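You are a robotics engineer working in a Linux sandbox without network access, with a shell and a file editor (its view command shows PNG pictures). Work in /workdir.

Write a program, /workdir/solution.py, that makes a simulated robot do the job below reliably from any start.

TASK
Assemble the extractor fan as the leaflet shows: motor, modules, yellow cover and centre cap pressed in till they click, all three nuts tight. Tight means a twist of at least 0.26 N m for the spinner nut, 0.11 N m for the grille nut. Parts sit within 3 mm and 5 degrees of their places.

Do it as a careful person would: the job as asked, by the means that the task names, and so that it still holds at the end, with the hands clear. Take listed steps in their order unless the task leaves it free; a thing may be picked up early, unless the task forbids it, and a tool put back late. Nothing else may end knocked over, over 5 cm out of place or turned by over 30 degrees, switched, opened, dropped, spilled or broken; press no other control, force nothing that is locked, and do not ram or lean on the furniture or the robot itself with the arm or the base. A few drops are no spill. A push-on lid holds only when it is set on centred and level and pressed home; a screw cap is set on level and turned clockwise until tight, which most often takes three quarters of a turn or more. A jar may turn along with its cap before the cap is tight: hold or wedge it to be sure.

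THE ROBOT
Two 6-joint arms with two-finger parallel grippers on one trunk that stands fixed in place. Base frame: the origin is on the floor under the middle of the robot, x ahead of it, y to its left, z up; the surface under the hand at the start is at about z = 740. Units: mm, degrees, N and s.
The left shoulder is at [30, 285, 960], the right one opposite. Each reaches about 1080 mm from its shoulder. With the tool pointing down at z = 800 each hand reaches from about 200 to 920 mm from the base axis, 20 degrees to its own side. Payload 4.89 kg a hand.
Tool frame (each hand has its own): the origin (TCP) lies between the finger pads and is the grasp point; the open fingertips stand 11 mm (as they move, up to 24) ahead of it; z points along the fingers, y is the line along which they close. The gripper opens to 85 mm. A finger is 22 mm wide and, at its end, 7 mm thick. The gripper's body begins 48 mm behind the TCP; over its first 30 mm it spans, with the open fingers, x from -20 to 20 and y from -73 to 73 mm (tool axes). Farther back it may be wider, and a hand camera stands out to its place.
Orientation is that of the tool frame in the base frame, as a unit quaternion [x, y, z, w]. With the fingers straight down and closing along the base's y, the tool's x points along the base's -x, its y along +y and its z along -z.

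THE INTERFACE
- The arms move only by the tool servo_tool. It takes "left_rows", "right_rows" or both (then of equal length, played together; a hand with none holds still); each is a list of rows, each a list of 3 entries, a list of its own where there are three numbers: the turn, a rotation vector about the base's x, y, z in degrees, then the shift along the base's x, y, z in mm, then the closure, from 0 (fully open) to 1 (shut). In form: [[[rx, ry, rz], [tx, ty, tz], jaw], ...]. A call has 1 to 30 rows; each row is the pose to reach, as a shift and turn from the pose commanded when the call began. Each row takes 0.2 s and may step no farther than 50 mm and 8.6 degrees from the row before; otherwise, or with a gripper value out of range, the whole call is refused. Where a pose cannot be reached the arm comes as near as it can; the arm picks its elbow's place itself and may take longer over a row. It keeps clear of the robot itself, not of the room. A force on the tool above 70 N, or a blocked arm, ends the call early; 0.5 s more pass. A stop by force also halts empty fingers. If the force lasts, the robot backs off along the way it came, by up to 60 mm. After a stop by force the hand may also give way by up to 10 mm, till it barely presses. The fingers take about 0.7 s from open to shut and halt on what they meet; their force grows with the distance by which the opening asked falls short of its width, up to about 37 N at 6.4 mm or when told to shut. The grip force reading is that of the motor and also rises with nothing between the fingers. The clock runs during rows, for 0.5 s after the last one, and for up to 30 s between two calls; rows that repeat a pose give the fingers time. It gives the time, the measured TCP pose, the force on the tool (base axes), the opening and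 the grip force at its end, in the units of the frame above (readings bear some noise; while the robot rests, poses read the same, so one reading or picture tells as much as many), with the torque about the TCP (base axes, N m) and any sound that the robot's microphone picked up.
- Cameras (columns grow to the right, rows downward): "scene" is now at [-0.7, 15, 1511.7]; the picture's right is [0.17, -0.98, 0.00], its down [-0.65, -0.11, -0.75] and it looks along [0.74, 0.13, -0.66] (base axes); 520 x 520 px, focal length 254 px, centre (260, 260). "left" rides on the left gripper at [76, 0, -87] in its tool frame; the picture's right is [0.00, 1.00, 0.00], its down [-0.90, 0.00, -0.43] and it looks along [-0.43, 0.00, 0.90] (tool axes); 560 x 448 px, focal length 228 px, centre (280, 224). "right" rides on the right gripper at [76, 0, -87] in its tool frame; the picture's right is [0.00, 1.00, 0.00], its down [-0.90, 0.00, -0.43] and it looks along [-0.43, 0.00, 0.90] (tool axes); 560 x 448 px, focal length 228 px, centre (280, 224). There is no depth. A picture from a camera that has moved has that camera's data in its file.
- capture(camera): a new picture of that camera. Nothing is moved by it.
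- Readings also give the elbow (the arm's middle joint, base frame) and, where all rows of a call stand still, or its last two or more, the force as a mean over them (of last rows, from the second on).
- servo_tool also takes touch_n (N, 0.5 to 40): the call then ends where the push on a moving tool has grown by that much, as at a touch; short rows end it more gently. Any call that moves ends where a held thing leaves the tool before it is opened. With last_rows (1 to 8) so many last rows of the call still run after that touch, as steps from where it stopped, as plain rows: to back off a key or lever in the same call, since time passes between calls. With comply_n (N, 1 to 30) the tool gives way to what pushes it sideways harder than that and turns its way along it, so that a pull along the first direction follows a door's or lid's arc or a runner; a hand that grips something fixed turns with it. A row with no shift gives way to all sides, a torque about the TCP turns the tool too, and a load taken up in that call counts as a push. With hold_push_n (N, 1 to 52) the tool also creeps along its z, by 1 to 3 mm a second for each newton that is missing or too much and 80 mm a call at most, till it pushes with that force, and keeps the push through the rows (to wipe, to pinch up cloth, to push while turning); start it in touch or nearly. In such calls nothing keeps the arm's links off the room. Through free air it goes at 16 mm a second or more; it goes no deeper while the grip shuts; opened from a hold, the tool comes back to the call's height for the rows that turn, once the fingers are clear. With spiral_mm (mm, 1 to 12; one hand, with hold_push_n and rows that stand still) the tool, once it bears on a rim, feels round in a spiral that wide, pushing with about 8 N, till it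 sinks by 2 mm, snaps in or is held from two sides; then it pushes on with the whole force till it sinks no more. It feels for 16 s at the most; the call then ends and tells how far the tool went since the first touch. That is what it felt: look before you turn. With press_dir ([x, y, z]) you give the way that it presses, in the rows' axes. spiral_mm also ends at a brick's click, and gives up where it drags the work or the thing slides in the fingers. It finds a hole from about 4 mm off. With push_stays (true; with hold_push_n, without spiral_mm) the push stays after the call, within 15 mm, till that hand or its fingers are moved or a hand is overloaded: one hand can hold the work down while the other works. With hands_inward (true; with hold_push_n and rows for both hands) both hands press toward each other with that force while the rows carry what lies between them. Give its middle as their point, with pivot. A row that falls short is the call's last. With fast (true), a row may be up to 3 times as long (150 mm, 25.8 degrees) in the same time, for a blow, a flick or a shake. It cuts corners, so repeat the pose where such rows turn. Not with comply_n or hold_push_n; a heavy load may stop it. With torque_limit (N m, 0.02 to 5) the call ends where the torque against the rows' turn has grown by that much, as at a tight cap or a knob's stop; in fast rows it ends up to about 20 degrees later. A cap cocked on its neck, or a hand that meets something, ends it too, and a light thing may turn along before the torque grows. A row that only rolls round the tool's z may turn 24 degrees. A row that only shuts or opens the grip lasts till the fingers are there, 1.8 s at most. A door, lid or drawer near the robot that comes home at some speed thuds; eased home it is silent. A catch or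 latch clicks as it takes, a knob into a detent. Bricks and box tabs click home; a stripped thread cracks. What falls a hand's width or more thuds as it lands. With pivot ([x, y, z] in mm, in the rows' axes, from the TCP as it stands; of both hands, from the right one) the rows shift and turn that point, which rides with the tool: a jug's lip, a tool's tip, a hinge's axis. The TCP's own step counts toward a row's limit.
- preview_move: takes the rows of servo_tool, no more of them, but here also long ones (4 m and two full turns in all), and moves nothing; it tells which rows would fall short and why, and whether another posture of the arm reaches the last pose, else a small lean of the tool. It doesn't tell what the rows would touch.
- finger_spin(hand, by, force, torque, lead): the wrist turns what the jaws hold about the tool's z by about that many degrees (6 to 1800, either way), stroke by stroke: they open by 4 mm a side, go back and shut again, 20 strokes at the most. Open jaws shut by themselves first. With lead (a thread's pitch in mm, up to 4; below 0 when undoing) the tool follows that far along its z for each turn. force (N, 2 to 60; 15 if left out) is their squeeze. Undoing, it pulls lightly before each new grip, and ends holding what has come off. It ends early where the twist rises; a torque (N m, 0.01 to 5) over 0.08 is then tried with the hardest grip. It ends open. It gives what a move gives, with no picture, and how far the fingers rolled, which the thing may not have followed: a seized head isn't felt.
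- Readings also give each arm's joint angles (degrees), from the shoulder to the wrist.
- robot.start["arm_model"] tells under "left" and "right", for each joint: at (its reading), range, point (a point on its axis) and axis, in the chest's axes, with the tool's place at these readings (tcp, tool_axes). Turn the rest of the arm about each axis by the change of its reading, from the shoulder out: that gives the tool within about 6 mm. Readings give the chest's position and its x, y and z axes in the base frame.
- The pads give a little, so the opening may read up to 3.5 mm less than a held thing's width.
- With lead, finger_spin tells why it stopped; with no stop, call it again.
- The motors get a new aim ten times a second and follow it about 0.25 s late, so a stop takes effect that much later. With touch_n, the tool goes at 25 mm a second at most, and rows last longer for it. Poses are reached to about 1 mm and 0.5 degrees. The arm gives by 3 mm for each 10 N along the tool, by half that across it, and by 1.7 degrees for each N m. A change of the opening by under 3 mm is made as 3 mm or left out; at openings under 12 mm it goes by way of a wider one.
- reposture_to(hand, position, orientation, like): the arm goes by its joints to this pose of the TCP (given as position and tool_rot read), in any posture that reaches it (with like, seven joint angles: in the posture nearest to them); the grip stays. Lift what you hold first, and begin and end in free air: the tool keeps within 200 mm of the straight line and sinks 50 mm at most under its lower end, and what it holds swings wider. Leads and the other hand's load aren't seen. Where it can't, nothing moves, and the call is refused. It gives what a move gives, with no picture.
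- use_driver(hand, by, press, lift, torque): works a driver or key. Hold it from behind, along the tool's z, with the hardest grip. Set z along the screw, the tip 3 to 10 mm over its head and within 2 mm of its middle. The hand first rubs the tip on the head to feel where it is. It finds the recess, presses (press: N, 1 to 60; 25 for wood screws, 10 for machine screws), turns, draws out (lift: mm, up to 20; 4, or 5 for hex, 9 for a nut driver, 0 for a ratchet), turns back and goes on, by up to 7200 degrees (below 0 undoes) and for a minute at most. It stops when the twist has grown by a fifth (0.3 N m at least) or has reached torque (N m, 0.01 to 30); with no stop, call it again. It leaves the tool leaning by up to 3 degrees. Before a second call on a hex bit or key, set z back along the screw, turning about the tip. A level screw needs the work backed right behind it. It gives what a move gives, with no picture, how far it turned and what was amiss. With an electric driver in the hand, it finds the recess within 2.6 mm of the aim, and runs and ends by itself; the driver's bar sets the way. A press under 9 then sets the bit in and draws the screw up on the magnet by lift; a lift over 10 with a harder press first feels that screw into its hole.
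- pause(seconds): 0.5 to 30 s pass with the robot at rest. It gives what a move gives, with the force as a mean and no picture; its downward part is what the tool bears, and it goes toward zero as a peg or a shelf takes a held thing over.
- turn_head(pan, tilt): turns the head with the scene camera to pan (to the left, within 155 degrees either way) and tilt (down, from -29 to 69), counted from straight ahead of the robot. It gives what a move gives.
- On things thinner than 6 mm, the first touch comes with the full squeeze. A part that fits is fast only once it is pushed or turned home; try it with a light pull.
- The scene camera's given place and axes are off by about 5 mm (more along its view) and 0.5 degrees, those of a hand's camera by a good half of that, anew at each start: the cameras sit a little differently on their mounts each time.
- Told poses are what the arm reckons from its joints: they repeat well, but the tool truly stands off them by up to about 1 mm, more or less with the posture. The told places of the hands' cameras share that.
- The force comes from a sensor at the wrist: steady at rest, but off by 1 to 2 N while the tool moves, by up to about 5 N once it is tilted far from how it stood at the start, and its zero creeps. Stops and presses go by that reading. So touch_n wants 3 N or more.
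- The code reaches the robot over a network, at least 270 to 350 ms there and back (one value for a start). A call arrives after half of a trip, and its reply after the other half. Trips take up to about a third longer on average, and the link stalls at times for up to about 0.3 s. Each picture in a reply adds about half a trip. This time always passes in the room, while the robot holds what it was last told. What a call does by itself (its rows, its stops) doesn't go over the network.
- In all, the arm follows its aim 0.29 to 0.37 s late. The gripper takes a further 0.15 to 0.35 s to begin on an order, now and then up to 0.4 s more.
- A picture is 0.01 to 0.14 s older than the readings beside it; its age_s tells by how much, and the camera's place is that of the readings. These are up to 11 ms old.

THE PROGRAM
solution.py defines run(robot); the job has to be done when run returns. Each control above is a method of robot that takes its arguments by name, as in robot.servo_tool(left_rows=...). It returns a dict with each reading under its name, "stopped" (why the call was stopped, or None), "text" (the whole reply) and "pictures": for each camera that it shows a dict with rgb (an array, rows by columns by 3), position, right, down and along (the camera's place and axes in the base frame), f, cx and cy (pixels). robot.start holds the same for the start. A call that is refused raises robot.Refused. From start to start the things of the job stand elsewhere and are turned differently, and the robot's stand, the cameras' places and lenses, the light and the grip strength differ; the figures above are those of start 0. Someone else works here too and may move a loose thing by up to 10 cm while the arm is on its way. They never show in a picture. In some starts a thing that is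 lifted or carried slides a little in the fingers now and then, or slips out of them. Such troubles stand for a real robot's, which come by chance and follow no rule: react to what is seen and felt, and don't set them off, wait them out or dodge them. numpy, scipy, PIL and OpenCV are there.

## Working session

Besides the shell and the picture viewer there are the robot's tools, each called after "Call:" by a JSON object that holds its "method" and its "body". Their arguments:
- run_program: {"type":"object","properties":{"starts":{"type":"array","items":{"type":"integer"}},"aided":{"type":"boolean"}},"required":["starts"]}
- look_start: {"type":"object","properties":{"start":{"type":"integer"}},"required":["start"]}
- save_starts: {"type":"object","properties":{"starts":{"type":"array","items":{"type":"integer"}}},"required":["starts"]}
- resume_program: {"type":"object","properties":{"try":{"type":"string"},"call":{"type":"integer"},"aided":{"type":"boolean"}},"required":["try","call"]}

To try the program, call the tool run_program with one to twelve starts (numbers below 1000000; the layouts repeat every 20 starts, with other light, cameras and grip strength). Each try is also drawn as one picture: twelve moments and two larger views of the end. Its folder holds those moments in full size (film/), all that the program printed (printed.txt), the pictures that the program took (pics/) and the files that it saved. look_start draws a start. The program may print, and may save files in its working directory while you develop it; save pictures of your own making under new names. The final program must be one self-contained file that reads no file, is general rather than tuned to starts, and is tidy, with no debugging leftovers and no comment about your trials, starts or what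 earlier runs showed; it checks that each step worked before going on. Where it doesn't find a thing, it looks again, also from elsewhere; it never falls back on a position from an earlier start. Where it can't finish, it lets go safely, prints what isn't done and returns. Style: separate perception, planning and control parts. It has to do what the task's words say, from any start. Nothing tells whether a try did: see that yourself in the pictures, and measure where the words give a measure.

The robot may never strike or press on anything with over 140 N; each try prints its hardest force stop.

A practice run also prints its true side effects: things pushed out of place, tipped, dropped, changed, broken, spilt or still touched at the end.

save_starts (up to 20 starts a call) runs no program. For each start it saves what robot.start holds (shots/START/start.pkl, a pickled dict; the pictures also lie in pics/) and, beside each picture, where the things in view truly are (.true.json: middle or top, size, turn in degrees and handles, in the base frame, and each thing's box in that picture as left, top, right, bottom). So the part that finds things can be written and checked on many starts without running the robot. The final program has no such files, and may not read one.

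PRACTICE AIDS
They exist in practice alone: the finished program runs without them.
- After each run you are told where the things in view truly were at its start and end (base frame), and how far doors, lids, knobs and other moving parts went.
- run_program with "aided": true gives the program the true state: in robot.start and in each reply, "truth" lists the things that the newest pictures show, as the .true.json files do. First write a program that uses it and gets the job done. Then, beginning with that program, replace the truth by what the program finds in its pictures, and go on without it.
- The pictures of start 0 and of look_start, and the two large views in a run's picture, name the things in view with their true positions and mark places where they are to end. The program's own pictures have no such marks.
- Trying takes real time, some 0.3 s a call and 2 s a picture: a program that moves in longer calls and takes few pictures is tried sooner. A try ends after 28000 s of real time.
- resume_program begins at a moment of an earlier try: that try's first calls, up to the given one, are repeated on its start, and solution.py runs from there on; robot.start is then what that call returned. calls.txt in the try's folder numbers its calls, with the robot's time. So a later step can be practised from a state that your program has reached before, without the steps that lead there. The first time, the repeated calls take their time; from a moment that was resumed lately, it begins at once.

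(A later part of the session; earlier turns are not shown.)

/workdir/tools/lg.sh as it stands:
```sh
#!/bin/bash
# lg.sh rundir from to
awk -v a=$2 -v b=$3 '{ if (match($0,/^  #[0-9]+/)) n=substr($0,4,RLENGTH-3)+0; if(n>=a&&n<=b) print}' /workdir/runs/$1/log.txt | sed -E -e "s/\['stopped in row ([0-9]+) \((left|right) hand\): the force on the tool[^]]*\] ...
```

Call:
{"method": "run_program", "body": {"starts": [48,56,39,41,42,45,47,33], "aided": true}}

```text
start 48: the program ran to its end; ended at 1261 s after 442 calls; force stops 0; side effects: none; picture: runs/028_start48/film.png
truly, at the start (base frame, mm): fan housing middle [518.0, 44.0, 802.0], turned -154.0 degrees; fan impeller middle [677.0, -218.0, 760.0], turned -90.0 degrees; motor capacitor middle [555.0, -350.0, 760.0], turned -90.0 degrees; insect screen middle [510.0, 320.0, 753.0], turned -90.0 degrees; front grille middle [675.0, 320.0, 778.0], turned -90.0 degrees; fan motor middle [690.0, -375.0, 782.0], turned -90.0 degrees; spinner nut middle [615.0, -385.0, 750.0], turned -90.0 degrees; timer module middle [565.0, -200.0, 756.0], turned -90.0 degrees; humidity sensor middle [553.0, -265.0, 756.0], turned -90.0 degrees; terminal cover middle [490.0, -215.0, 752.0], turned -90.0 degrees; grille nut middle [490.0, -305.0, 750.0], turned -90.0 degrees; grille nut middle [490.0, -380.0, 750.0], turned -90.0 degrees; centre cap middle [641.0, -311.0, 750.0], turned 46.0 degrees; module tray middle [595.0, -290.0, 745.0], turned -90.0 degrees; green parts tray middle [615.0, 320.0, 745.0], turned -90.0 degrees; fan leaflet middle [879.0, -28.0, 873.0], turned -93.0 degrees
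truly, at the end (base frame, mm): fan housing middle [518.0, 45.0, 802.0], turned -154.0 degrees; fan impeller middle [518.0, 46.0, 816.0], turned -77.0 degrees; insect screen middle [519.0, 44.0, 835.0], turned -121.0 degrees; front grille middle [518.0, 45.0, 836.0], turned -154.0 degrees; timer module middle [541.0, 130.0, 818.0], turned -154.0 degrees; terminal cover middle [589.0, 2.0, 815.0], turned 27.0 degrees; grille nut middle [584.0, 77.0, 857.0], turned 89.0 degrees; grille nut middle [453.0, 13.0, 857.0], turned 74.0 degrees; centre cap middle [518.0, 45.0, 870.0], turned 87.0 degrees; green parts tray middle [615.0, 320.0, 745.0], turned -90.0 degrees; module tray middle [595.0, -290.0, 745.0], turned -90.0 degrees
SPILL humidity sensor [([606.0, -391.0, 755.0], 90)]
Trying the humidity sensor again: spilt.
SPILL timer [([565.0, -197.0, 762.0], 90)]
Trying the timer again: spilt.
SPILL terminal cover [([393.0, -299.0, 748.0], 0)]
Trying the terminal cover again: spilt.
SPILL grille nut [([457.0, -412.0, 756.0], 90), ([490.0, -380.0, 750.0], 0)]
Trying the grille nut again: spilt.
Trying the grille nut again: the grille nut slipped out of the fingers.
The fan is assembled.
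END t 1260.7 cpu 126

start 56: the program ran to its end; ended at 1030 s after 382 calls; force stops 0; side effects: none; picture: runs/028_start56/film.png
truly, at the start (base frame, mm): fan housing middle [776.0, -7.0, 802.0], turned -170.0 degrees; fan impeller middle [883.0, -237.0, 760.0], turned -93.0 degrees; motor capacitor middle [754.0, -362.0, 760.0], turned -93.0 degrees; insect screen middle [738.0, 370.0, 753.0], turned -96.0 degrees; front grille middle [902.0, 353.0, 778.0], turned -96.0 degrees; fan motor middle [888.0, -394.0, 782.0], turned -93.0 degrees; spinner nut middle [812.0, -400.0, 750.0], turned -93.0 degrees; timer module middle [772.0, -213.0, 756.0], turned -93.0 degrees; humidity sensor middle [757.0, -277.0, 756.0], turned -93.0 degrees; terminal cover middle [697.0, -224.0, 752.0], turned -93.0 degrees; grille nut middle [692.0, -314.0, 750.0], turned -93.0 degrees; grille nut middle [688.0, -389.0, 750.0], turned -93.0 degrees; centre cap middle [816.0, -325.0, 750.0], turned -93.0 degrees; module tray middle [797.0, -304.0, 745.0], turned -93.0 degrees
truly, at the end (base frame, mm): fan housing middle [777.0, -6.0, 802.0], turned -170.0 degrees; fan impeller middle [777.0, -5.0, 816.0], turned -84.0 degrees; insect screen middle [777.0, -6.0, 835.0], turned -114.0 degrees; front grille middle [778.0, -5.0, 836.0], turned -170.0 degrees; timer module middle [824.0, 69.0, 818.0], turned -171.0 degrees; terminal cover middle [833.0, -67.0, 815.0], turned -170.0 degrees; grille nut middle [849.0, 7.0, 857.0], turned -47.0 degrees; centre cap middle [778.0, -5.0, 870.0], turned -67.0 degrees
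SPILL spinner nut [([809.0, -407.0, 755.0], 90)]
Trying the spinner nut again: spilt.
Trying the spinner nut again: the fingers did not close on its middle.
SPILL grille nut [([659.0, -368.0, 750.0], 180), ([688.0, -389.0, 750.0], 0)]
Trying the grille nut again: spilt.
Trying the centre cap again: the right hand could not be tilted.
The fan is assembled.
END t 1029.5 cpu 127

start 39: the program ran to its end; ended at 1100 s after 407 calls; force stops 0; side effects: none; picture: runs/028_start39/film.png
truly, at the start (base frame, mm): fan housing middle [784.0, 69.0, 802.0], turned 117.0 degrees; fan impeller middle [877.0, -169.0, 760.0], turned -90.0 degrees; motor capacitor middle [755.0, -300.0, 760.0], turned -90.0 degrees; insect screen middle [710.0, 370.0, 753.0], turned -90.0 degrees; front grille middle [875.0, 370.0, 778.0], turned -90.0 degrees; fan motor middle [890.0, -325.0, 782.0], turned -90.0 degrees; spinner nut middle [815.0, -335.0, 750.0], turned -90.0 degrees; timer module middle [765.0, -150.0, 756.0], turned -90.0 degrees; humidity sensor middle [753.0, -215.0, 756.0], turned -90.0 degrees; terminal cover middle [690.0, -165.0, 752.0], turned -90.0 degrees; grille nut middle [690.0, -255.0, 750.0], turned -90.0 degrees; grille nut middle [690.0, -330.0, 750.0], turned -90.0 degrees; centre cap middle [815.0, -260.0, 750.0], turned -90.0 degrees; green parts tray middle [815.0, 370.0, 745.0], turned -90.0 degrees; module tray middle [795.0, -240.0, 745.0], turned -90.0 degrees
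truly, at the end (base frame, mm): fan housing middle [784.0, 69.0, 802.0], turned 117.0 degrees; fan impeller middle [784.0, 70.0, 816.0], turned -77.0 degrees; insect screen middle [785.0, 69.0, 835.0], turned -102.0 degrees; front grille middle [783.0, 68.0, 836.0], turned 117.0 degrees; timer module middle [869.0, 47.0, 818.0], turned 117.0 degrees; terminal cover middle [742.0, -3.0, 815.0], turned -63.0 degrees; grille nut middle [751.0, 134.0, 857.0], turned -5.0 degrees; grille nut middle [817.0, 4.0, 857.0], turned -149.0 degrees; centre cap middle [783.0, 68.0, 870.0], turned -47.0 degrees
Trying the motor again: the right hand could not be tilted.
SPILL terminal cover [([678.0, -228.0, 752.0], 180)]
Trying the terminal cover again: spilt.
SPILL grille nut [([751.0, 135.0, 857.0], 0), ([605.0, -487.0, 746.0], 180)]
Trying the grille nut again: spilt.
Trying the centre cap again: the right hand could not be tilted.
The fan is assembled.
END t 1100.1 cpu 115

start 41: the program ran to its end; ended at 1209 s after 444 calls; force stops 0; side effects: none; picture: runs/028_start41/film.png
truly, at the start (base frame, mm): fan housing middle [669.0, 61.0, 802.0], turned 9.0 degrees; fan impeller middle [827.0, -161.0, 760.0], turned -88.0 degrees; motor capacitor middle [711.0, -297.0, 760.0], turned -88.0 degrees; insect screen middle [686.0, 429.0, 753.0], turned -100.0 degrees; front grille middle [848.0, 401.0, 778.0], turned -100.0 degrees; fan motor middle [847.0, -317.0, 782.0], turned -88.0 degrees; spinner nut middle [772.0, -330.0, 750.0], turned -88.0 degrees; timer module middle [715.0, -147.0, 756.0], turned -88.0 degrees; humidity sensor middle [705.0, -212.0, 756.0], turned -88.0 degrees; terminal cover middle [640.0, -165.0, 752.0], turned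 -88.0 degrees; grille nut middle [644.0, -255.0, 750.0], turned -88.0 degrees; grille nut middle [647.0, -330.0, 750.0], turned -88.0 degrees; centre cap middle [769.0, -255.0, 750.0], turned -88.0 degrees; module tray middle [748.0, -236.0, 745.0], turned -88.0 degrees
truly, at the end (base frame, mm): fan housing middle [670.0, 60.0, 802.0], turned 3.0 degrees; fan impeller middle [670.0, 61.0, 816.0], turned -82.0 degrees; motor capacitor middle [729.0, 128.0, 822.0], turned -39.0 degrees; insect screen middle [671.0, 60.0, 835.0], turned -119.0 degrees; front grille middle [671.0, 60.0, 836.0], turned 4.0 degrees; spinner nut middle [670.0, 60.0, 839.0], turned -103.0 degrees; terminal cover middle [621.0, 128.0, 815.0], turned -177.0 degrees; grille nut middle [743.0, 65.0, 857.0], turned -114.0 degrees; grille nut middle [423.0, 3.0, 752.0], turned 0.0 degrees; centre cap middle [760.0, -256.0, 750.0], turned -88.0 degrees; green parts tray middle [789.0, 411.0, 745.0], turned -100.0 degrees; module tray middle [748.0, -236.0, 745.0], turned -88.0 degrees
SPILL timer [([631.0, -128.0, 762.0], 90)]
Trying the timer again: spilt.
SPILL terminal cover [([510.0, -223.0, 748.0], 180)]
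Trying the terminal cover again: spilt.
Trying the terminal cover again: the fingers did not close on its middle.
Trying the terminal cover again: the fingers did not close on its middle.
Trying the terminal cover again: the terminal cover slipped out of the fingers.
Trying the terminal cover again: the terminal cover slipped out of the fingers.
SPILL grille nut [([647.0, -251.0, 750.0], 0), ([752.0, -230.0, 756.0], 90)]
Trying the grille nut again: spilt.
Trying the grille nut again: the fingers did not close on its middle.
Trying the grille nut again: the fingers did not close on its middle.
Trying the grille nut again: the fingers did not close on its middle.
Trying the grille nut again: the left hand did not get where it was sent.
Trying the grille nut again: the left hand did not get where it was sent.
Trying the grille nut again: the left hand did not get where it was sent.
Trying the grille nut again: the left hand did not get where it was sent.
Trying the grille nut again: the left hand did not get where it was sent.
Stopped: the grille nut could not be fitted. Not done: grille nut, centre cap.
END t 1208.5 cpu 178

start 42: the program ran to its end; ended at 1784 s after 662 calls; force stops 0; side effects: none; picture: runs/028_start42/film.png
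truly, at the start (base frame, mm): fan housing middle [650.0, 85.0, 802.0], turned 65.0 degrees; fan impeller middle [776.0, -196.0, 760.0], turned -93.0 degrees; motor capacitor middle [647.0, -320.0, 760.0], turned -93.0 degrees; insect screen middle [610.0, 370.0, 753.0], turned -90.0 degrees; front grille middle [775.0, 370.0, 778.0], turned -90.0 degrees; fan motor middle [781.0, -353.0, 782.0], turned -93.0 degrees; spinner nut middle [705.0, -359.0, 750.0], turned -93.0 degrees; timer module middle [666.0, -171.0, 756.0], turned -93.0 degrees; humidity sensor middle [650.0, -235.0, 756.0], turned -93.0 degrees; terminal cover middle [590.0, -182.0, 752.0], turned -93.0 degrees; grille nut middle [585.0, -272.0, 750.0], turned -93.0 degrees; grille nut middle [581.0, -347.0, 750.0], turned -93.0 degrees; centre cap middle [709.0, -284.0, 750.0], turned -93.0 degrees; module tray middle [690.0, -263.0, 745.0], turned -93.0 degrees; green parts tray middle [715.0, 370.0, 745.0], turned -90.0 degrees; yellow t-shirt middle [983.0, -355.0, 776.0], its own corners (two of the hem, then the upper outer ends) [[904.0, -360.0, 745.0], [976.0, -352.0, 745.0], [1033.0, -454.0, 745.0], [928.0, -279.0, 745.0]], the middle of its top edge [1067.0, -378.0, 749.0], 21% lying open
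truly, at the end (base frame, mm): fan housing middle [650.0, 83.0, 802.0], turned 65.0 degrees; fan impeller middle [649.0, 85.0, 816.0], turned -72.0 degrees; insect screen middle [649.0, 84.0, 835.0], turned -109.0 degrees; front grille middle [650.0, 84.0, 836.0], turned 65.0 degrees; fan motor middle [650.0, 83.0, 804.0], turned -73.0 degrees; grille nut middle [619.0, 17.0, 857.0], turned 41.0 degrees; grille nut middle [680.0, 150.0, 857.0], turned -53.0 degrees; centre cap middle [650.0, 84.0, 870.0], turned 106.0 degrees; green parts tray middle [715.0, 370.0, 745.0], turned -90.0 degrees; module tray middle [699.0, -264.0, 745.0], turned -93.0 degrees
SPILL spinner nut [([693.0, -379.0, 750.0], 0)]
Trying the spinner nut again: spilt.
Trying the spinner nut again: the fingers came down on something.
SPILL terminal cover [([552.0, -256.0, 758.0], 168)]
Trying the terminal cover again: spilt.
Trying the terminal cover again: the fingers did not close on its middle.
Trying the terminal cover again: the fingers did not close on its middle.
Trying the terminal cover again: the fingers did not close on its middle.
SPILL grille nut [([562.0, -310.0, 750.0], 180), ([590.0, -343.0, 750.0], 0)]
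Trying the grille nut again: spilt.
SPILL centre cap [([718.0, -293.0, 750.0], 180)]
Trying the centre cap again: spilt.
The fan is assembled.
END t 1784.0 cpu 200

start 45: the program ran to its end; ended at 996 s after 371 calls; force stops 0; side effects: none; picture: runs/028_start45/film.png
truly, at the start (base frame, mm): fan housing middle [711.0, 104.0, 802.0], turned -90.0 degrees; fan impeller middle [835.0, -189.0, 760.0], turned -90.0 degrees; motor capacitor middle [713.0, -321.0, 760.0], turned -90.0 degrees; insect screen middle [660.0, 370.0, 753.0], turned -90.0 degrees; front grille middle [825.0, 370.0, 778.0], turned -90.0 degrees; fan motor middle [848.0, -346.0, 782.0], turned -90.0 degrees; spinner nut middle [773.0, -356.0, 750.0], turned -90.0 degrees; timer module middle [723.0, -171.0, 756.0], turned -90.0 degrees; humidity sensor middle [705.0, -227.0, 756.0], turned -72.0 degrees; terminal cover middle [648.0, -186.0, 752.0], turned -90.0 degrees; grille nut middle [648.0, -276.0, 750.0], turned -90.0 degrees; grille nut middle [648.0, -351.0, 750.0], turned -90.0 degrees; centre cap middle [773.0, -281.0, 750.0], turned -90.0 degrees; module tray middle [753.0, -261.0, 745.0], turned -90.0 degrees
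truly, at the end (base frame, mm): fan housing middle [712.0, 104.0, 802.0], turned -95.0 degrees; fan impeller middle [712.0, 106.0, 816.0], turned -77.0 degrees; insect screen middle [712.0, 104.0, 835.0], turned -104.0 degrees; front grille middle [712.0, 104.0, 836.0], turned -95.0 degrees; fan motor middle [712.0, 104.0, 804.0], turned -78.0 degrees; terminal cover middle [786.0, 143.0, 815.0], turned -95.0 degrees; grille nut middle [705.0, 32.0, 857.0], turned 148.0 degrees; grille nut middle [718.0, 177.0, 857.0], turned -35.0 degrees; centre cap middle [712.0, 104.0, 870.0], turned -86.0 degrees; green parts tray middle [765.0, 370.0, 745.0], turned -90.0 degrees; module tray middle [753.0, -261.0, 745.0], turned -90.0 degrees
Trying the motor again: the housing was not where it had been seen.
SPILL spinner nut [([761.0, -376.0, 750.0], 0)]
Trying the spinner nut again: spilt.
Trying the spinner nut again: the fingers came down on something.
SPILL humidity sensor [([718.0, -217.0, 756.0], 180)]
Trying the humidity sensor again: spilt.
SPILL centre cap [([741.0, -341.0, 750.0], 180)]
Trying the centre cap again: spilt.
The fan is assembled.
END t 995.4 cpu 109

start 47: the program ran to its end; ended at 1063 s after 389 calls; force stops 0; side effects: none; picture: runs/028_start47/film.png
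truly, at the start (base frame, mm): fan housing middle [643.0, -47.0, 802.0], turned 14.0 degrees; fan impeller middle [729.0, -290.0, 760.0], turned -92.0 degrees; motor capacitor middle [602.0, -417.0, 760.0], turned -92.0 degrees; insect screen middle [560.0, 270.0, 753.0], turned -90.0 degrees; front grille middle [725.0, 270.0, 778.0], turned -90.0 degrees; fan motor middle [736.0, -447.0, 782.0], turned -92.0 degrees; spinner nut middle [661.0, -454.0, 750.0], turned -92.0 degrees; timer module middle [618.0, -268.0, 756.0], turned -92.0 degrees; humidity sensor middle [598.0, -316.0, 756.0], turned 36.0 degrees; terminal cover middle [542.0, -280.0, 752.0], turned -92.0 degrees; grille nut middle [539.0, -370.0, 750.0], turned -92.0 degrees; grille nut middle [536.0, -445.0, 750.0], turned -92.0 degrees; centre cap middle [664.0, -379.0, 750.0], turned -92.0 degrees; module tray middle [645.0, -359.0, 745.0], turned -92.0 degrees; green parts tray middle [665.0, 270.0, 745.0], turned -90.0 degrees
truly, at the end (base frame, mm): fan housing middle [639.0, -24.0, 802.0], turned 4.0 degrees; fan impeller middle [639.0, -23.0, 816.0], turned -103.0 degrees; motor capacitor middle [696.0, 44.0, 822.0], turned -53.0 degrees; insect screen middle [639.0, -25.0, 835.0], turned -130.0 degrees; front grille middle [639.0, -24.0, 836.0], turned 4.0 degrees; spinner nut middle [639.0, -24.0, 839.0], turned -103.0 degrees; terminal cover middle [589.0, 43.0, 815.0], turned 4.0 degrees; grille nut middle [566.0, -29.0, 857.0], turned 63.0 degrees; grille nut middle [712.0, -19.0, 857.0], turned -116.0 degrees; centre cap middle [639.0, -24.0, 870.0], turned -48.0 degrees; module tray middle [555.0, -284.0, 745.0], turned -74.0 degrees; green parts tray middle [665.0, 270.0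, 745.0], turned -90.0 degrees
SPILL motor [([624.0, -464.0, 764.0], 90)]
Trying the motor again: spilt.
SPILL humidity sensor [([619.0, -297.0, 756.0], 180)]
Trying the humidity sensor again: spilt.
SPILL grille nut [([517.0, -423.0, 750.0], 0), ([541.0, -443.0, 750.0], 0)]
Trying the grille nut again: spilt.
SPILL centre cap [([603.0, -521.0, 746.0], 180)]
Trying the centre cap again: spilt.
The fan is assembled.
END t 1062.6 cpu 115

start 33: the program ran to its end; ended at 253 s after 66 calls; force stops 0; side effects: none; picture: runs/028_start33/film.png
truly, at the start (base frame, mm): fan housing middle [558.0, 109.0, 802.0], turned 163.0 degrees; fan impeller middle [726.0, -138.0, 760.0], turned -93.0 degrees; motor capacitor middle [598.0, -263.0, 760.0], turned -93.0 degrees; insect screen middle [560.0, 420.0, 753.0], turned -90.0 degrees; front grille middle [725.0, 420.0, 778.0], turned -90.0 degrees; fan motor middle [731.0, -294.0, 782.0], turned -93.0 degrees; spinner nut middle [656.0, -301.0, 750.0], turned -93.0 degrees; timer module middle [615.0, -113.0, 756.0], turned -93.0 degrees; humidity sensor middle [600.0, -178.0, 756.0], turned -93.0 degrees; terminal cover middle [540.0, -125.0, 752.0], turned -93.0 degrees; grille nut middle [535.0, -214.0, 750.0], turned -93.0 degrees; grille nut middle [531.0, -289.0, 750.0], turned -93.0 degrees; centre cap middle [659.0, -237.0, 750.0], turned 137.0 degrees; module tray middle [641.0, -205.0, 745.0], turned -93.0 degrees; yellow t-shirt middle [933.0, -305.0, 776.0], its own corners (two of the hem, then the upper outer ends) [[854.0, -310.0, 745.0], [926.0, -302.0, 745.0], [983.0, -404.0, 745.0], [878.0, -229.0, 745.0]], the middle of its top edge [1017.0, -328.0, 749.0], 21% lying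 open; small washing tub middle [930.0, -315.0, 785.0], turned -90.0 degrees
truly, at the end (base frame, mm): fan housing middle [558.0, 109.0, 802.0], turned 163.0 degrees; fan impeller middle [726.0, -137.0, 760.0], turned -93.0 degrees; motor capacitor middle [598.0, -262.0, 760.0], turned -93.0 degrees; insect screen middle [560.0, 420.0, 753.0], turned -90.0 degrees; front grille middle [725.0, 420.0, 778.0], turned -90.0 degrees; fan motor middle [768.0, -461.0, 760.0], turned -44.0 degrees; spinner nut middle [656.0, -300.0, 750.0], turned -93.0 degrees; timer module middle [615.0, -113.0, 756.0], turned -93.0 degrees; humidity sensor middle [600.0, -177.0, 756.0], turned -93.0 degrees; terminal cover middle [540.0, -124.0, 752.0], turned -93.0 degrees; grille nut middle [535.0, -214.0, 750.0], turned -93.0 degrees; grille nut middle [531.0, -289.0, 750.0], turned -93.0 degrees; centre cap middle [659.0, -237.0, 750.0], turned 137.0 degrees; green parts tray middle [665.0, 420.0, 745.0], turned -90.0 degrees; module tray middle [641.0, -204.0, 745.0], turned -93.0 degrees
SPILL motor [([768.0, -461.0, 760.0], 90)]
Trying the motor again: spilt.
Stopped: the motor was not found. Not done: motor, impeller, spinner nut, humidity sensor, timer, capacitor, terminal cover, insect screen, grille, grille nut, grille nut, centre cap.
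END t 253.2 cpu 130
```

```bash
cd /workdir && tools/lg.sh 028_start45 0 26 190; echo; awk '/fan housing|sing\[/{ if (match($0,/sing\[[^]]*\]/)) { s=substr($0,RSTART,RLENGTH); if (s!=p) print $1,s; p=s } } /^STEP/{print}' runs/028_start47/log.txt | tr '\n' ' ' | cut -c1-2500
```

```text
 #1 l n=9 p=[429.6,429.3,989.6] y=-0 F=[0.6,-0.3,-0.3] Tz=0.01 g=85.1/0 | otor[848,-346,744,-90,0] sing[711,104,740,-90,0]
 #2 r n=9 p=[669.3,30.2,990.1] y=-0 F=[-0.1,-0.7,0.1] Tz=0.0 g=85.1/0 | otor[848,-346,744,-90,0] sing[711,104,740,-90,0]
 #3 look right motor
 EYES housing 4.8s ([712.6,107.4,740.0,-89.8],err,[1.6,3.4,0.2],0.41)
STEP motor call 3
 #4 r n=19 p=[712.5,107.4,920.4] y=144 F=[-0.2,-0.3,-0.1] Tz=0.0 g=85.1/0 | otor[848,-346,744,-90,0] sing[711,104,740,-90,0]
 #5 look right motor
 #6 r n=29 p=[712.3,107.6,920.3] y=-86 F=[0.3,-0.3,-0.1] Tz=0.0 g=85.1/0 | otor[848,-346,744,-90,0] sing[711,104,740,-90,0]
 #7 look right motor
 #8 r n=15 p=[712.4,107.6,919.9] y=30 F=[-0.3,-0.4,0.1] Tz=0.01 g=85.1/0 | otor[848,-346,744,-90,0] sing[711,104,740,-90,0]
 #9 look right motor
 #10 r n=3 p=[712.2,107.2,974.6] y=30 F=[-0.3,0.3,-0.3] Tz=0.0 g=85.1/0 | otor[848,-346,744,-90,0] sing[711,104,740,-90,0]
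 #11 look right motor
 EYES housing 1.7s None
 #12 r n=5 p=[669.9,30.4,989.6] y=0 F=[-0.1,0.1,0.5] Tz=-0.01 g=85.1/0 | otor[848,-346,744,-90,0] sing[711,104,740,-90,0]
 #13 look right motor
 EYES housing 0.5s ([713.4,107.7,740.0,-89.9],err,[2.4,3.7,0.1],0.41)
Trying the motor again: the housing was not where it had been seen.
 #14 r n=19 p=[713.3,108.0,920.1] y=144 F=[0.0,-0.4,0.2] Tz=0.01 g=85.1/0 | otor[848,-346,744,-90,0] sing[711,104,740,-90,0]
 #15 look right motor
 #16 r n=29 p=[713.3,107.8,920.3] y=-86 F=[-0.4,0.2,-0.2] Tz=0.01 g=85.1/0 | otor[848,-346,744,-90,0] sing[711,104,740,-90,0]
 #17 look right motor
 #18 r n=15 p=[713.4,107.7,920.5] y=30 F=[-0.4,0.1,-0.2] Tz=0.0 g=85.1/0 | otor[848,-346,744,-90,0] sing[711,104,740,-90,0]
 #19 look right motor
 #20 r n=3 p=[713.8,107.7,975.0] y=30 F=[-0.2,-0.5,-0.7] Tz=-0.02 g=85.1/0 | otor[848,-346,744,-90,0] sing[711,104,740,-90,0]
 #21 look right motor
 EYES housing 1.5s ([711.6,108.2,740.0,-89.7],err,[0.6,4.2,0.3],0.31)
 EYES calibrate 10.9s ([711.7,103.1,740.0,-89.8],[76.9,-3.0,-91.9])
 #22 r n=9 p=[756.6,-227.2,975.0] y=0 F=[-0.7,-0.1,0.0] Tz=0.0 g=85.1/0 | otor[848,-346,744,-90,0] sing[711,104,740,-90,0]
 #23 look right motor
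 EYES survey 5.5s [(citor,713,-321,744,0,0.63),(ensor,705,-227,744,-163,0.71),(timer,723,-171,744,-89,0.68),(e nut,648,-276,744,0,0.82),(e nut,648,-351,744,0,0.65),(motor,848,-347,744,0,0.68
 #24 r n=7 p=[848.4,-347.2,869.0] y=-0 F=[-0.5,0.3,0.4] Tz=0.02 g=22.3/0 | otor[848,-346,744,-90,0] sing[711,104,740,-90,0]
 #25 look right motor
 EYES part 1.7s (up,0,[848.2,-346.5,744.0,1.4],err,[0.2,-0.5,0.0,0.0],0.51)
 #26 r n=14 p=[848.6,-346.4,804.7] y=-0 F=[-0.2,-0.4,0.6] Tz=0.01 g=22.3/0 {touch_n: 5.0} | otor[848,-346,744,-90,0] sing[711,104,740,-90,0]

#1 sing[643, -47, 740, 14, 0] STEP motor t=6.8 call 3 STEP impeller t=193.4 call 67 STEP spinner nut t=219.7 call 79 #111 sing[643, -47, 740, 12, 0] STEP humidity sensor t=332.8 call 113 STEP timer t=500.6 call 178 STEP capacitor t=537.7 call 196 STEP terminal cover t=572.0 call 212 STEP insect screen t=608.3 call 228 STEP grille t=676.2 call 251 STEP grille nut t=707.6 call 264 #285 sing[644, -47, 740, 12, 0] STEP grille nut t=832.5 call 306 STEP centre cap t=937.6 call 336 #355 sing[639, -24, 740, 4, 0] 
```

```bash
cd /workdir && grep -n "Trying\|SPILL\|SETUP" runs/028_start41/log.txt | cut -c1-120; grep -n "EYES survey\|EYES part" runs/028_start33/log.txt | cut -c1-420 | head -14
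```

```text
139:SPILL timer [([631.0, -128.0, 762.0], 90)]
140:Trying the timer again: spilt.
158:  SETUP timer (0, -90) [419.   0. 740.  90.]
235:SPILL terminal cover [([510.0, -223.0, 748.0], 180)]
236:Trying the terminal cover again: spilt.
254:Trying the terminal cover again: the fingers did not close on its middle.
264:Trying the terminal cover again: the fingers did not close on its middle.
274:Trying the terminal cover again: the terminal cover slipped out of the fingers.
293:Trying the terminal cover again: the terminal cover slipped out of the fingers.
327:  SETUP terminal cover (90, 180) [ 419.    0.  740. -270.]
430:SPILL grille nut [([647.0, -251.0, 750.0], 0), ([752.0, -230.0, 756.0], 90)]
431:Trying the grille nut again: spilt.
485:Trying the grille nut again: the fingers did not close on its middle.
495:Trying the grille nut again: the fingers did not close on its middle.
505:Trying the grille nut again: the fingers did not close on its middle.
518:  SETUP grille nut (0, -90) [ 419.    0.  740. -270.]
553:Trying the grille nut again: the left hand did not get where it was sent.
567:Trying the grille nut again: the left hand did not get where it was sent.
580:Trying the grille nut again: the left hand did not get where it was sent.
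593:Trying the grille nut again: the left hand did not get where it was sent.
606:Trying the grille nut again: the left hand did not get where it was sent.
18:  EYES survey 5.0s [('eller', 726, -139, 744, 0, 0.94), ('e cap', 659, -237, 744, 0, 0.91), ('e cap', 747, -301, 744, 0, 0.68), ('cover', 540, -125, 744, -93, 0.96), ('citor', 598, -263, 744, 0, 0.89), ('e nut', 535, -215, 744, -1, 0.86), ('e nut', 531, -290, 744, 0, 0.83), ('r nut', 656, -301, 744, 0, 0.95), ('motor', 732, -295, 744, -1, 0.79), ('timer', 616, -113, 744, -93, 0.92), ('ensor', 600, -178, 744, -94, 
21:  EYES part 1.1s ('up', 0, [731.6, -294.5, 744.0, 1.3], 'err', [0.6, -0.5, 0.0, 0.0], 0.72)
36:  EYES survey 6.7s [('eller', 726, -139, 744, 0, 0.96), ('e cap', 659, -237, 744, 0, 0.88), ('cover', 540, -124, 744, -93, 0.94), ('citor', 598, -263, 744, 0, 0.89), ('e nut', 535, -215, 744, 0, 0.86), ('e nut', 531, -289, 744, 0, 0.81), ('r nut', 656, -301, 744, 0, 0.94), ('timer', 616, -113, 744, -93, 0.92), ('ensor', 600, -178, 744, -94, 0.75)]
39:  EYES survey 6.7s [('eller', 726, -138, 744, 0, 0.88), ('e cap', 660, -236, 744, 0, 0.93), ('cover', 540, -124, 744, -93, 0.94), ('citor', 599, -262, 744, 0, 0.83), ('e nut', 532, -289, 744, 0, 0.81), ('e nut', 536, -214, 744, 0, 0.77), ('r nut', 657, -300, 744, 0, 0.93), ('timer', 616, -113, 744, -92, 0.92), ('ensor', 601, -177, 744, -92, 0.88)]
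42:  EYES survey 6.4s [('eller', 726, -139, 744, 0, 0.95), ('e cap', 659, -237, 744, 0, 0.94), ('cover', 540, -125, 744, -93, 0.89), ('citor', 598, -263, 744, 0, 0.82), ('e nut', 535, -215, 744, 0, 0.77), ('e nut', 531, -290, 744, 0, 0.71), ('timer', 615, -113, 744, -93, 0.8), ('ensor', 601, -178, 744, -92, 0.68)]
45:  EYES survey 6.0s [('eller', 726, -139, 744, 0, 0.96), ('e cap', 659, -237, 744, 0, 0.94), ('cover', 539, -124, 744, -93, 0.83), ('citor', 598, -262, 744, 0, 0.8), ('e nut', 535, -215, 744, 0, 0.85), ('e nut', 531, -289, 744, 0, 0.75), ('r nut', 656, -300, 744, 0, 0.92), ('ensor', 600, -177, 744, -187, 0.87)]
48:  EYES survey 6.0s [('cover', 541, -125, 744, -92, 0.94), ('e nut', 536, -215, 744, 0, 0.89), ('e nut', 221, -134, 740, 0, 0.42), ('timer', 595, -114, 744, -90, 0.45), ('ensor', 581, -176, 744, -95, 0.57)]
51:  EYES survey 5.4s [('e cap', 518, -80, 740, 0, 0.44), ('e cap', 213, 62, 740, 0, 0.44), ('ensor', 221, 128, 740, -183, 0.48)]
54:  EYES survey 6.5s [('citor', 599, -261, 744, 0, 0.79), ('e nut', 531, -288, 744, 0, 0.87), ('e nut', 535, -213, 744, 0, 0.85), ('ensor', 525, -290, 744, -80, 0.47)]
57:  EYES survey 6.7s [('eller', 705, -91, 744, 0, 0.48), ('cover', 540, -124, 744, -92, 0.81), ('citor', 736, -107, 744, 0, 0.49), ('timer', 616, -113, 744, -93, 0.86)]
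71:  EYES survey 5.8s [('rille', 725, 420, 744, -90, 0.87), ('creen', 560, 420, 744, -1, 0.81)]
74:  EYES survey 6.3s [('eller', 550, 419, 744, 0, 0.66), ('rille', 725, 421, 744, -90, 0.87), ('creen', 560, 420, 744, -4, 0.79)]
77:  EYES survey 5.3s [('rille', 724, 420, 744, -90, 0.87), ('creen', 559, 420, 744, -4, 0.72)]
80:  EYES survey 5.2s [('rille', 725, 419, 744, -90, 0.76), ('creen', 560, 419, 744, -8, 0.75)]
```

```bash
cd /workdir && tools/lg.sh 028_start47 350 364 200; echo; sed -n '236,294p' runs/028_start41/log.txt | grep -v "look right\|EYES survey" | sed -E -e "s/, /,/g" -e "s/  +/ /g" -e "s/'//g" -e "s/ t=[0-9.]+//" -e 's/sing\[.*//' | cut -c1-190
```

```text
 #350 r n=8 p=[604.4,-520.3,799.8] y=0 F=[-0.3,-0.6,0.3] Tz=0.01 g=58.5/0 | cap[603,-521,740,-26,180] sing[644,-47,740,12,0]
 #351 look right centre cap
 EYES part 0.7s ((0,180),180,[603.7,-521.5,740.0,-3.5],err,[0.7,-0.5,0.0,0.0],0.66)
 #352 r n=9 p=[603.8,-521.4,764.5] y=0 F=[0.2,0.0,0.1] Tz=0.01 g=58.5/0 {touch_n: 5.0} | cap[603,-521,740,-26,180] sing[644,-47,740,12,0]
 #353 r n=1 p=[604.2,-521.1,765.8] y=0 F=[0.5,0.5,2.8] Tz=-0.17 g=44.5/38 | cap[603,-523,740,-25,180] sing[644,-47,740,12,0]
 #354 look right centre cap
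 EYES hold 0.2s (axis,0,hold,[-0.5,0.0,-25.8,-1.3],seen-hold,[-1.4,0.0,0.0,0.0],true-hold,[-0.7,-1.9,0.0,180.0])
 #355 r n=20 p=[393.6,1.3,801.1] y=91 F=[0.0,0.2,0.4] Tz=0.01 g=41.1/38 | cap[393,0,773,69,157] sing[639,-24,740,4,0]
 #356 r n=10 p=[393.7,0.7,763.8] y=91 F=[0.9,-0.7,1.3] Tz=0.0 g=41.1/38 {touch_n: 4.0} TOUCH10 | cap[393,-1,735,68,157] sing[639,-24,740,4,0]
 #357 r n=3 p=[393.7,0.7,763.8] y=91 F=[0.7,-0.8,0.5] Tz=0.01 g=55.8/0 | cap[390,0,740,66,180] sing[639,-24,740,4,0]
 #358 r n=4 p=[393.1,0.5,920.3] y=91 F=[0.1,-0.4,0.3] Tz=-0.02 g=55.8/0 | cap[390,0,740,66,180] sing[639,-24,740,4,0]
 SETUP centre cap (0,180) [393. 0. 740. 90.]
 #359 r n=12 p=[393.5,0.3,796.2] y=0 F=[-0.1,-0.1,0.6] Tz=0.01 g=58.8/0 | cap[390,0,740,66,180] sing[639,-24,740,4,0]
 #360 look right centre cap
 EYES part 0.6s ((0,180),180,[390.5,-0.2,740.0,-3.3],err,[0.5,-0.2,0.0,0.0],0.71)
 #361 r n=12 p=[390.0,-11.2,824.7] y=90 F=[0.1,-0.2,0.5] Tz=-0.01 g=55.8/0 | cap[390,0,740,66,180] sing[639,-24,740,4,0]
 #362 r n=7 p=[390.4,-11.5,824.8] y=90 F=[-0.1,-0.8,1.2] Tz=-0.02 g=55.8/0 | cap[390,0,740,66,180] sing[639,-24,740,4,0]
 #363 r n=13 p=[390.9,-11.2,766.6] y=90 F=[-0.2,0.0,0.8] Tz=-0.02 g=55.8/0 {touch_n: 5.0} | cap[390,0,740,66,180] sing[639,-24,740,4,0]
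 #364 r n=1 p=[390.8,-11.3,766.6] y=90 F=[-0.4,0.0,0.8] Tz=-0.03 g=41.1/37 | cap[391,0,740,66,179] sing[639,-24,740,4,0]

Trying the terminal cover again: spilt.
 #173 r n=9 p=[714.5,-269.5,974.6] y=0 F=[-0.1,-0.2,-0.1] Tz=-0.01 g=85.2/0 | over[510,-223,740,-12,180] 
 #175 r n=5 p=[629.7,-269.3,975.0] y=30 F=[0.4,0.2,-0.2] Tz=-0.01 g=85.2/0 | over[510,-223,740,-12,180] 
 #177 r n=9 p=[510.8,-222.8,804.6] y=-12 F=[0.8,0.2,0.9] Tz=0.0 g=37.2/0 | over[510,-223,740,-12,180] 
 EYES part 3.1s ((90,180),180,[510.8,-223.1,740.0,-102.1],err,[0.8,-0.1,0.0,89.9],0.86)
 #179 r n=2 p=[510.7,-222.9,804.3] y=-12 F=[0.2,0.4,0.3] Tz=0.01 g=37.2/0 | over[510,-223,740,-12,180] 
 EYES part 3.0s ((90,180),180,[505.7,-222.0,740.0,-102.1],err,[-4.3,1.0,0.0,89.9],0.78)
 #181 r n=10 p=[505.7,-222.3,769.5] y=-12 F=[0.7,0.2,0.1] Tz=0.0 g=37.2/0 {touch_n: 5.0} | over[510,-223,740,-12,180] 
 #182 r n=1 p=[505.6,-222.3,769.5] y=-12 F=[0.4,0.4,0.3] Tz=0.01 g=20.8/36 | over[510,-223,740,-13,180] 
 EYES hold 0.2s (axis,0,hold,[0.0,0.0,-29.5,-90.0],seen-hold,[5.6,-0.0,0.0,-0.3],true-hold,[4.4,0.2,0.0,180.0])
 #184 r n=3 p=[505.6,-222.3,769.5] y=-12 F=[0.6,0.3,0.1] Tz=-0.01 g=36.8/0 | over[510,-223,740,-13,180] 
Trying the terminal cover again: the fingers did not close on its middle.
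 #185 r n=4 p=[505.3,-222.4,920.1] y=-12 F=[0.2,0.5,-0.3] Tz=-0.01 g=36.8/0 | over[510,-223,740,-13,180] 
 #186 r n=4 p=[505.6,-222.3,804.2] y=-12 F=[0.6,0.3,-0.2] Tz=0.0 g=36.8/0 | over[510,-223,740,-13,180] 
 EYES part 2.8s ((90,180),180,[506.0,-222.7,740.0,-102.6],err,[-4.0,0.3,0.0,-89.6],0.76)
 #188 r n=9 p=[506.0,-222.3,769.0] y=-13 F=[0.0,0.5,0.1] Tz=-0.01 g=36.8/0 {touch_n: 5.0} | over[510,-223,740,-13,180] 
 #189 r n=1 p=[505.9,-222.3,768.9] y=-13 F=[-0.2,0.3,0.4] Tz=0.01 g=20.8/37 | over[510,-223,740,-13,180] 
 EYES hold 0.2s (axis,0,hold,[0.1,0.0,-28.9,-90.0],seen-hold,[4.7,0.0,0.0,0.0],true-hold,[4.0,0.2,0.0,180.0])
 #191 r n=3 p=[505.9,-222.1,767.9] y=-13 F=[-0.3,0.8,0.3] Tz=0.0 g=36.8/0 | over[510,-223,740,-13,180] 
Trying the terminal cover again: the fingers did not close on its middle.
 #192 r n=4 p=[505.7,-222.2,919.5] y=-13 F=[0.1,0.0,0.0] Tz=-0.03 g=36.8/0 | over[510,-223,740,-13,180] 
 #193 r n=4 p=[505.8,-222.4,804.7] y=-13 F=[-0.4,0.1,0.3] Tz=0.01 g=36.4/0 | over[510,-223,740,-13,180] 
 EYES part 3.0s ((90,180),180,[510.9,-223.1,740.0,-102.4],err,[0.9,-0.1,0.0,-89.4],0.85)
 #195 r n=10 p=[510.7,-223.0,768.8] y=-13 F=[0.2,-0.1,0.8] Tz=-0.01 g=36.4/0 {touch_n: 5.0} | over[510,-223,740,-13,180] 
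 #196 r n=1 p=[510.7,-223.0,768.7] y=-13 F=[0.3,0.0,0.8] Tz=-0.01 g=20.8/36 | over[510,-223,740,-13,180] 
 EYES hold 0.2s (axis,0,hold,[0.3,0.0,-28.7,-90.0],seen-hold,[-0.0,0.0,0.0,0.2],true-hold,[-0.9,-0.2,0.0,180.0])
 #198 r n=30 p=[468.2,-118.9,916.7] y=78 F=[0.4,-0.2,-0.6] Tz=-0.01 g=0.0/30 [heard: thud,stopped in row 15 (right hand): the held thing left the tool..e is now the measured one] | over[476,
Trying the terminal cover again: the terminal cover slipped out of the fingers.
 #199 r n=11 p=[714.4,-269.1,974.3] y=0 F=[0.3,0.6,0.0] Tz=-0.01 g=85.2/0 | over[476,-139,740,64,180] 
 #201 r n=5 p=[628.9,-269.2,975.2] y=30 F=[0.2,0.6,0.6] Tz=0.0 g=85.2/0 | over[476,-139,740,64,180] 
 #203 r n=9 p=[475.7,-138.4,804.4] y=65 F=[0.6,0.9,1.0] Tz=0.0 g=36.4/0 | over[476,-139,740,64,180] 
 EYES part 2.5s ((90,180),180,[475.8,-139.0,740.0,-25.7],err,[-0.2,0.0,0.0,-89.7],0.8)
 #205 r n=12 p=[475.5,-138.5,797.0] y=-26 F=[0.3,0.0,0.1] Tz=0.01 g=71.5/0 | over[476,-139,740,64,180] 
 EYES part 2.9s ((90,180),180,[476.0,-139.5,740.0,-25.9],err,[0.0,-0.5,0.0,-89.9],0.85)
 #207 r n=8 p=[476.0,-139.4,765.2] y=-26 F=[0.1,0.5,0.3] Tz=-0.01 g=71.5/0 {touch_n: 5.0} | over[476,-139,740,64,180] 
 #208 r n=1 p=[476.0,-139.4,765.4] y=-26 F=[0.1,0.4,0.6] Tz=0.0 g=54.8/37 | over[475,-139,740,64,180] 
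 EYES hold 0.2s (axis,0,hold,[0.1,0.0,-25.4,0.0],seen-hold,[0.2,-0.0,0.0,0.1],true-hold,[-1.1,-0.1,0.0,180.0])
 #210 r n=21 p=[439.3,-49.3,913.6] y=49 F=[0.4,-0.1,0.4] Tz=-0.01 g=10.0/2 [heard: thud,stopped in row 14 (right hand): the held thing left the tool..e is now the measured one] | over[448,-7
 #211 r n=26 p=[419.3,0.0,800.7] y=90 F=[0.5,0.4,0.2] Tz=0.0 g=0.0/30 | over[448,-71,740,120,180] 
Trying the terminal cover again: the terminal cover slipped out of the fingers.
 #212 r n=3 p=[419.0,-0.7,920.2] y=90 F=[0.2,0.3,-0.4] Tz=-0.02 g=0.0/30 | over[448,-71,740,120,180] 
```

```bash
cd /workdir && sed -n '476,568p' runs/028_start41/log.txt | grep -v "look right\|EYES survey" | sed -E -e "s/, /,/g" -e "s/  +/ /g" -e "s/'//g" -e "s/ t=[0-9.]+//" -e 's/sing\[.*//' | cut -c1-200
```

```text
 #353 r n=7 p=[751.8,-228.4,814.7] y=-14 F=[0.4,0.5,0.0] Tz=-0.02 g=29.2/0 | nut[752,-230,740,167,90] 
 EYES part 1.0s ((0,-90),90,[752.3,-228.5,744.0,-102.4],err,[0.3,1.5,4.0,-89.4],0.79)
 #355 r n=9 p=[752.6,-228.2,780.0] y=-12 F=[0.3,0.7,1.3] Tz=-0.01 g=29.2/0 {touch_n: 5.0} [stopped in row 9 (right hand): the force on the tool changed..far along as the tool got] | nut[752,-230,740,1
 #356 r n=1 p=[752.6,-228.4,781.6] y=-12 F=[0.5,0.5,0.2] Tz=-0.01 g=29.2/0 | nut[752,-230,740,167,90] 
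 #357 r n=1 p=[752.7,-228.4,781.7] y=-12 F=[0.3,0.4,0.3] Tz=-0.01 g=13.2/37 | nut[752,-228,740,168,89] 
 EYES hold 0.2s (axis,0,hold,[-0.3,0.0,-37.7,-90.0],seen-hold,[7.3,0.0,0.0,-6.1],true-hold,[-0.4,0.2,-4.0,89.0])
 #359 r n=3 p=[752.7,-228.4,781.7] y=-12 F=[0.3,0.4,0.4] Tz=-0.01 g=29.5/0 | nut[752,-228,740,167,90] 
Trying the grille nut again: the fingers did not close on its middle.
 #360 r n=4 p=[752.1,-228.5,920.3] y=-12 F=[0.8,0.1,-0.4] Tz=-0.02 g=29.5/0 | nut[752,-228,740,167,90] 
 #361 r n=12 p=[752.6,-228.5,814.0] y=77 F=[0.2,0.3,0.1] Tz=-0.01 g=39.6/0 | nut[752,-228,740,167,90] 
 EYES part 0.9s ((0,-90),90,[752.5,-226.2,744.0,-102.1],err,[0.5,1.8,4.0,-89.1],0.74)
 #363 r n=9 p=[753.1,-226.1,778.3] y=78 F=[-0.4,-0.3,4.3] Tz=-0.04 g=39.6/0 {touch_n: 5.0} | nut[752,-228,740,167,90] 
 #364 r n=1 p=[753.7,-226.0,779.4] y=78 F=[2.8,-0.2,5.8] Tz=0.0 g=23.2/37 | nut[754,-226,740,169,90] 
 EYES hold 0.2s (axis,0,hold,[-0.5,0.0,-35.4,180.0],seen-hold,[2.5,-0.0,0.0,0.8],true-hold,[0.5,-0.3,-4.0,90.0])
 #366 r n=3 p=[752.0,-226.1,779.7] y=78 F=[0.4,0.3,0.0] Tz=-0.02 g=39.1/0 | nut[754,-227,741,168,90] 
Trying the grille nut again: the fingers did not close on its middle.
 #367 r n=4 p=[752.3,-226.1,920.2] y=78 F=[0.7,0.7,-0.3] Tz=-0.01 g=39.1/0 | nut[754,-227,741,168,90] 
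 #368 r n=4 p=[752.2,-226.0,814.5] y=78 F=[0.3,0.1,0.7] Tz=-0.01 g=39.1/0 | nut[754,-227,741,168,90] 
 EYES part 1.0s ((0,-90),90,[754.9,-224.5,744.0,-101.2],err,[0.9,2.5,3.0,-89.2],0.76)
 #370 r n=9 p=[755.4,-224.6,777.4] y=79 F=[0.0,0.1,2.5] Tz=0.0 g=39.1/0 {touch_n: 5.0} | nut[754,-227,741,168,90] 
 #371 r n=1 p=[756.4,-224.7,778.7] y=79 F=[1.6,0.2,4.9] Tz=-0.02 g=23.6/37 | nut[756,-225,741,162,92] 
 EYES hold 0.2s (axis,0,hold,[-0.1,0.0,-34.7,180.0],seen-hold,[3.1,0.0,0.0,-0.3],true-hold,[-0.3,0.3,-3.0,92.0])
 #373 r n=3 p=[755.1,-224.8,778.7] y=79 F=[0.2,0.4,0.0] Tz=-0.01 g=39.6/0 | nut[749,-224,740,169,90] 
Trying the grille nut again: the fingers did not close on its middle.
 #374 r n=4 p=[755.1,-225.1,920.2] y=79 F=[0.3,0.3,-0.6] Tz=-0.02 g=39.6/0 | nut[749,-224,740,169,90] 
 #375 r n=4 p=[755.2,-224.6,814.4] y=79 F=[0.6,0.5,0.1] Tz=-0.02 g=39.6/0 | nut[749,-224,740,169,90] 
 EYES part 0.9s ((0,-90),90,[749.1,-221.3,744.0,-101.2],err,[0.1,2.7,4.0,89.8],0.68)
 #377 r n=10 p=[749.2,-220.8,775.9] y=79 F=[0.4,0.3,0.0] Tz=0.0 g=39.6/0 {touch_n: 5.0} | nut[749,-224,740,169,90] 
 #378 r n=1 p=[749.2,-220.8,775.9] y=79 F=[0.1,0.5,0.0] Tz=0.0 g=23.6/37 | nut[749,-224,740,169,90] 
 EYES hold 0.1s (axis,0,hold,[-0.6,0.0,-31.9,-180.0],seen-hold,[-0.3,0.0,0.0,-0.4],true-hold,[-2.6,-0.4,-4.0,90.0])
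 #380 r n=28 p=[419.5,-0.7,807.2] y=-90 F=[0.7,0.6,-0.2] Tz=-0.01 g=23.6/37 | nut[419,3,771,0,90] 
 #381 r n=10 p=[419.5,-0.3,771.5] y=-90 F=[0.0,0.5,0.6] Tz=-0.01 g=23.6/36 {touch_n: 4.0} [stopped in row 10 (right hand): the force on the tool change..far along as the tool got] | nut[420,3,736,0,90
 #382 r n=3 p=[419.5,-0.3,771.6] y=-90 F=[0.0,0.6,0.6] Tz=0.0 g=37.2/0 | nut[423,3,737,0,90] 
 #383 r n=4 p=[419.4,-0.6,920.8] y=-90 F=[0.8,0.9,-0.4] Tz=-0.02 g=37.2/0 | nut[423,3,737,0,90] 
 SETUP grille nut (0,-90) [ 419. 0. 740. -270.]
 #384 r n=12 p=[419.3,0.7,811.2] y=-0 F=[0.2,0.4,0.3] Tz=0.01 g=29.2/0 | nut[423,3,737,0,90] 
 EYES part 1.0s ((0,-90),90,[425.5,1.2,740.0,-180.2],err,[2.5,-1.8,3.0,-0.2],0.44)
 #386 r n=2 p=[425.0,1.3,810.3] y=-0 F=[0.3,0.7,0.1] Tz=0.0 g=39.1/0 | nut[423,3,737,0,90] 
 EYES part 1.0s None
 #388 r n=12 p=[714.8,-269.8,975.7] y=-0 F=[0.3,1.0,-0.2] Tz=-0.01 g=85.2/0 | nut[743,65,851,-114,0] 
 #390 r n=5 p=[629.9,-269.3,975.2] y=30 F=[-0.1,0.3,-0.2] Tz=-0.02 g=85.2/0 | nut[423,3,737,0,90] 
 #392 r n=9 p=[739.3,-149.6,975.6] y=-30 F=[0.5,0.3,-0.4] Tz=-0.01 g=85.2/0 | nut[743,65,851,-114,0] 
 #394 r n=9 p=[740.1,-390.3,975.3] y=30 F=[0.0,0.8,-0.5] Tz=-0.01 g=85.2/0 | nut[743,65,851,-114,0] 
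 #396 r n=8 p=[499.2,-189.4,975.3] y=-0 F=[-0.2,0.2,0.4] Tz=0.0 g=85.2/0 | nut[423,3,737,0,90] 
 #398 r n=7 p=[500.0,60.8,975.1] y=0 F=[0.3,0.1,-0.1] Tz=-0.02 g=85.2/0 | nut[423,3,737,0,90] 
 #400 r n=12 p=[500.2,-389.5,974.6] y=-0 F=[0.2,0.8,-0.2] Tz=0.0 g=85.2/0 | nut[423,3,737,0,90] 
 #402 r n=9 p=[408.7,-564.8,810.4] y=-0 F=[0.2,0.2,0.1] Tz=-0.01 g=38.9/0 | nut[423,3,737,0,90] 
 EYES part 0.7s ((0,-90),90,[326.4,-510.3,740.0,-179.5],err,[-96.6,-513.3,3.0,0.5],0.56)
 #404 r n=9 p=[326.8,-509.8,810.5] y=0 F=[0.1,0.5,-0.1] Tz=0.0 g=38.9/0 | nut[423,3,737,0,90] 
 EYES part 1.0s ((0,-90),90,[281.2,-441.2,740.0,-172.4],err,[-141.8,-444.2,3.0,7.6],0.58)
 #406 l n=24 p=[313.6,-248.3,935.5] y=6 F=[0.3,0.0,0.9] Tz=-0.02 g=39.1/0 [left hand out of reach,approached as far as the arm can: ro.. 19.0 mm and 0.0 degrees)] | nut[423,3,737,0,90] 
Trying the grille nut again: the left hand did not get where it was sent.
 #407 r n=3 p=[326.4,-510.1,920.2] y=0 F=[-0.2,-0.1,-0.1] Tz=-0.02 g=38.9/0 | nut[423,3,737,0,90] 
 #408 l n=17 p=[430.0,429.9,990.6] y=0 F=[0.3,-0.5,0.1] Tz=0.0 g=85.2/0 | nut[423,3,737,0,90] 
 #409 r n=12 p=[714.9,-270.1,974.9] y=0 F=[-0.1,-0.3,-0.1] Tz=0.0 g=85.2/0 | nut[743,65,851,-114,0] 
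 #411 r n=5 p=[630.7,-269.4,975.2] y=30 F=[0.5,0.3,-0.4] Tz=-0.02 g=85.2/0 | nut[423,3,737,0,90] 
 #413 r n=9 p=[740.1,-149.1,974.7] y=-30 F=[0.0,0.2,0.0] Tz=0.0 g=85.2/0 | nut[743,65,851,-114,0] 
 #415 r n=11 p=[429.8,-429.6,989.5] y=-0 F=[0.4,0.0,0.0] Tz=-0.02 g=85.2/0 | nut[423,3,737,0,90] 
 #416 l n=24 p=[304.3,-305.8,930.7] y=6 F=[0.3,-0.2,0.5] Tz=-0.01 g=39.1/0 [left hand out of reach,approached as far as the arm can: ro..y 4.0 mm and 0.0 degrees)] | nut[423,3,737,0,90] 
Trying the grille nut again: the left hand did not get where it was sent.
 #417 l n=18 p=[430.1,428.9,990.1] y=0 F=[0.2,-0.6,0.0] Tz=-0.01 g=84.8/0 | nut[423,3,737,0,90] 
```

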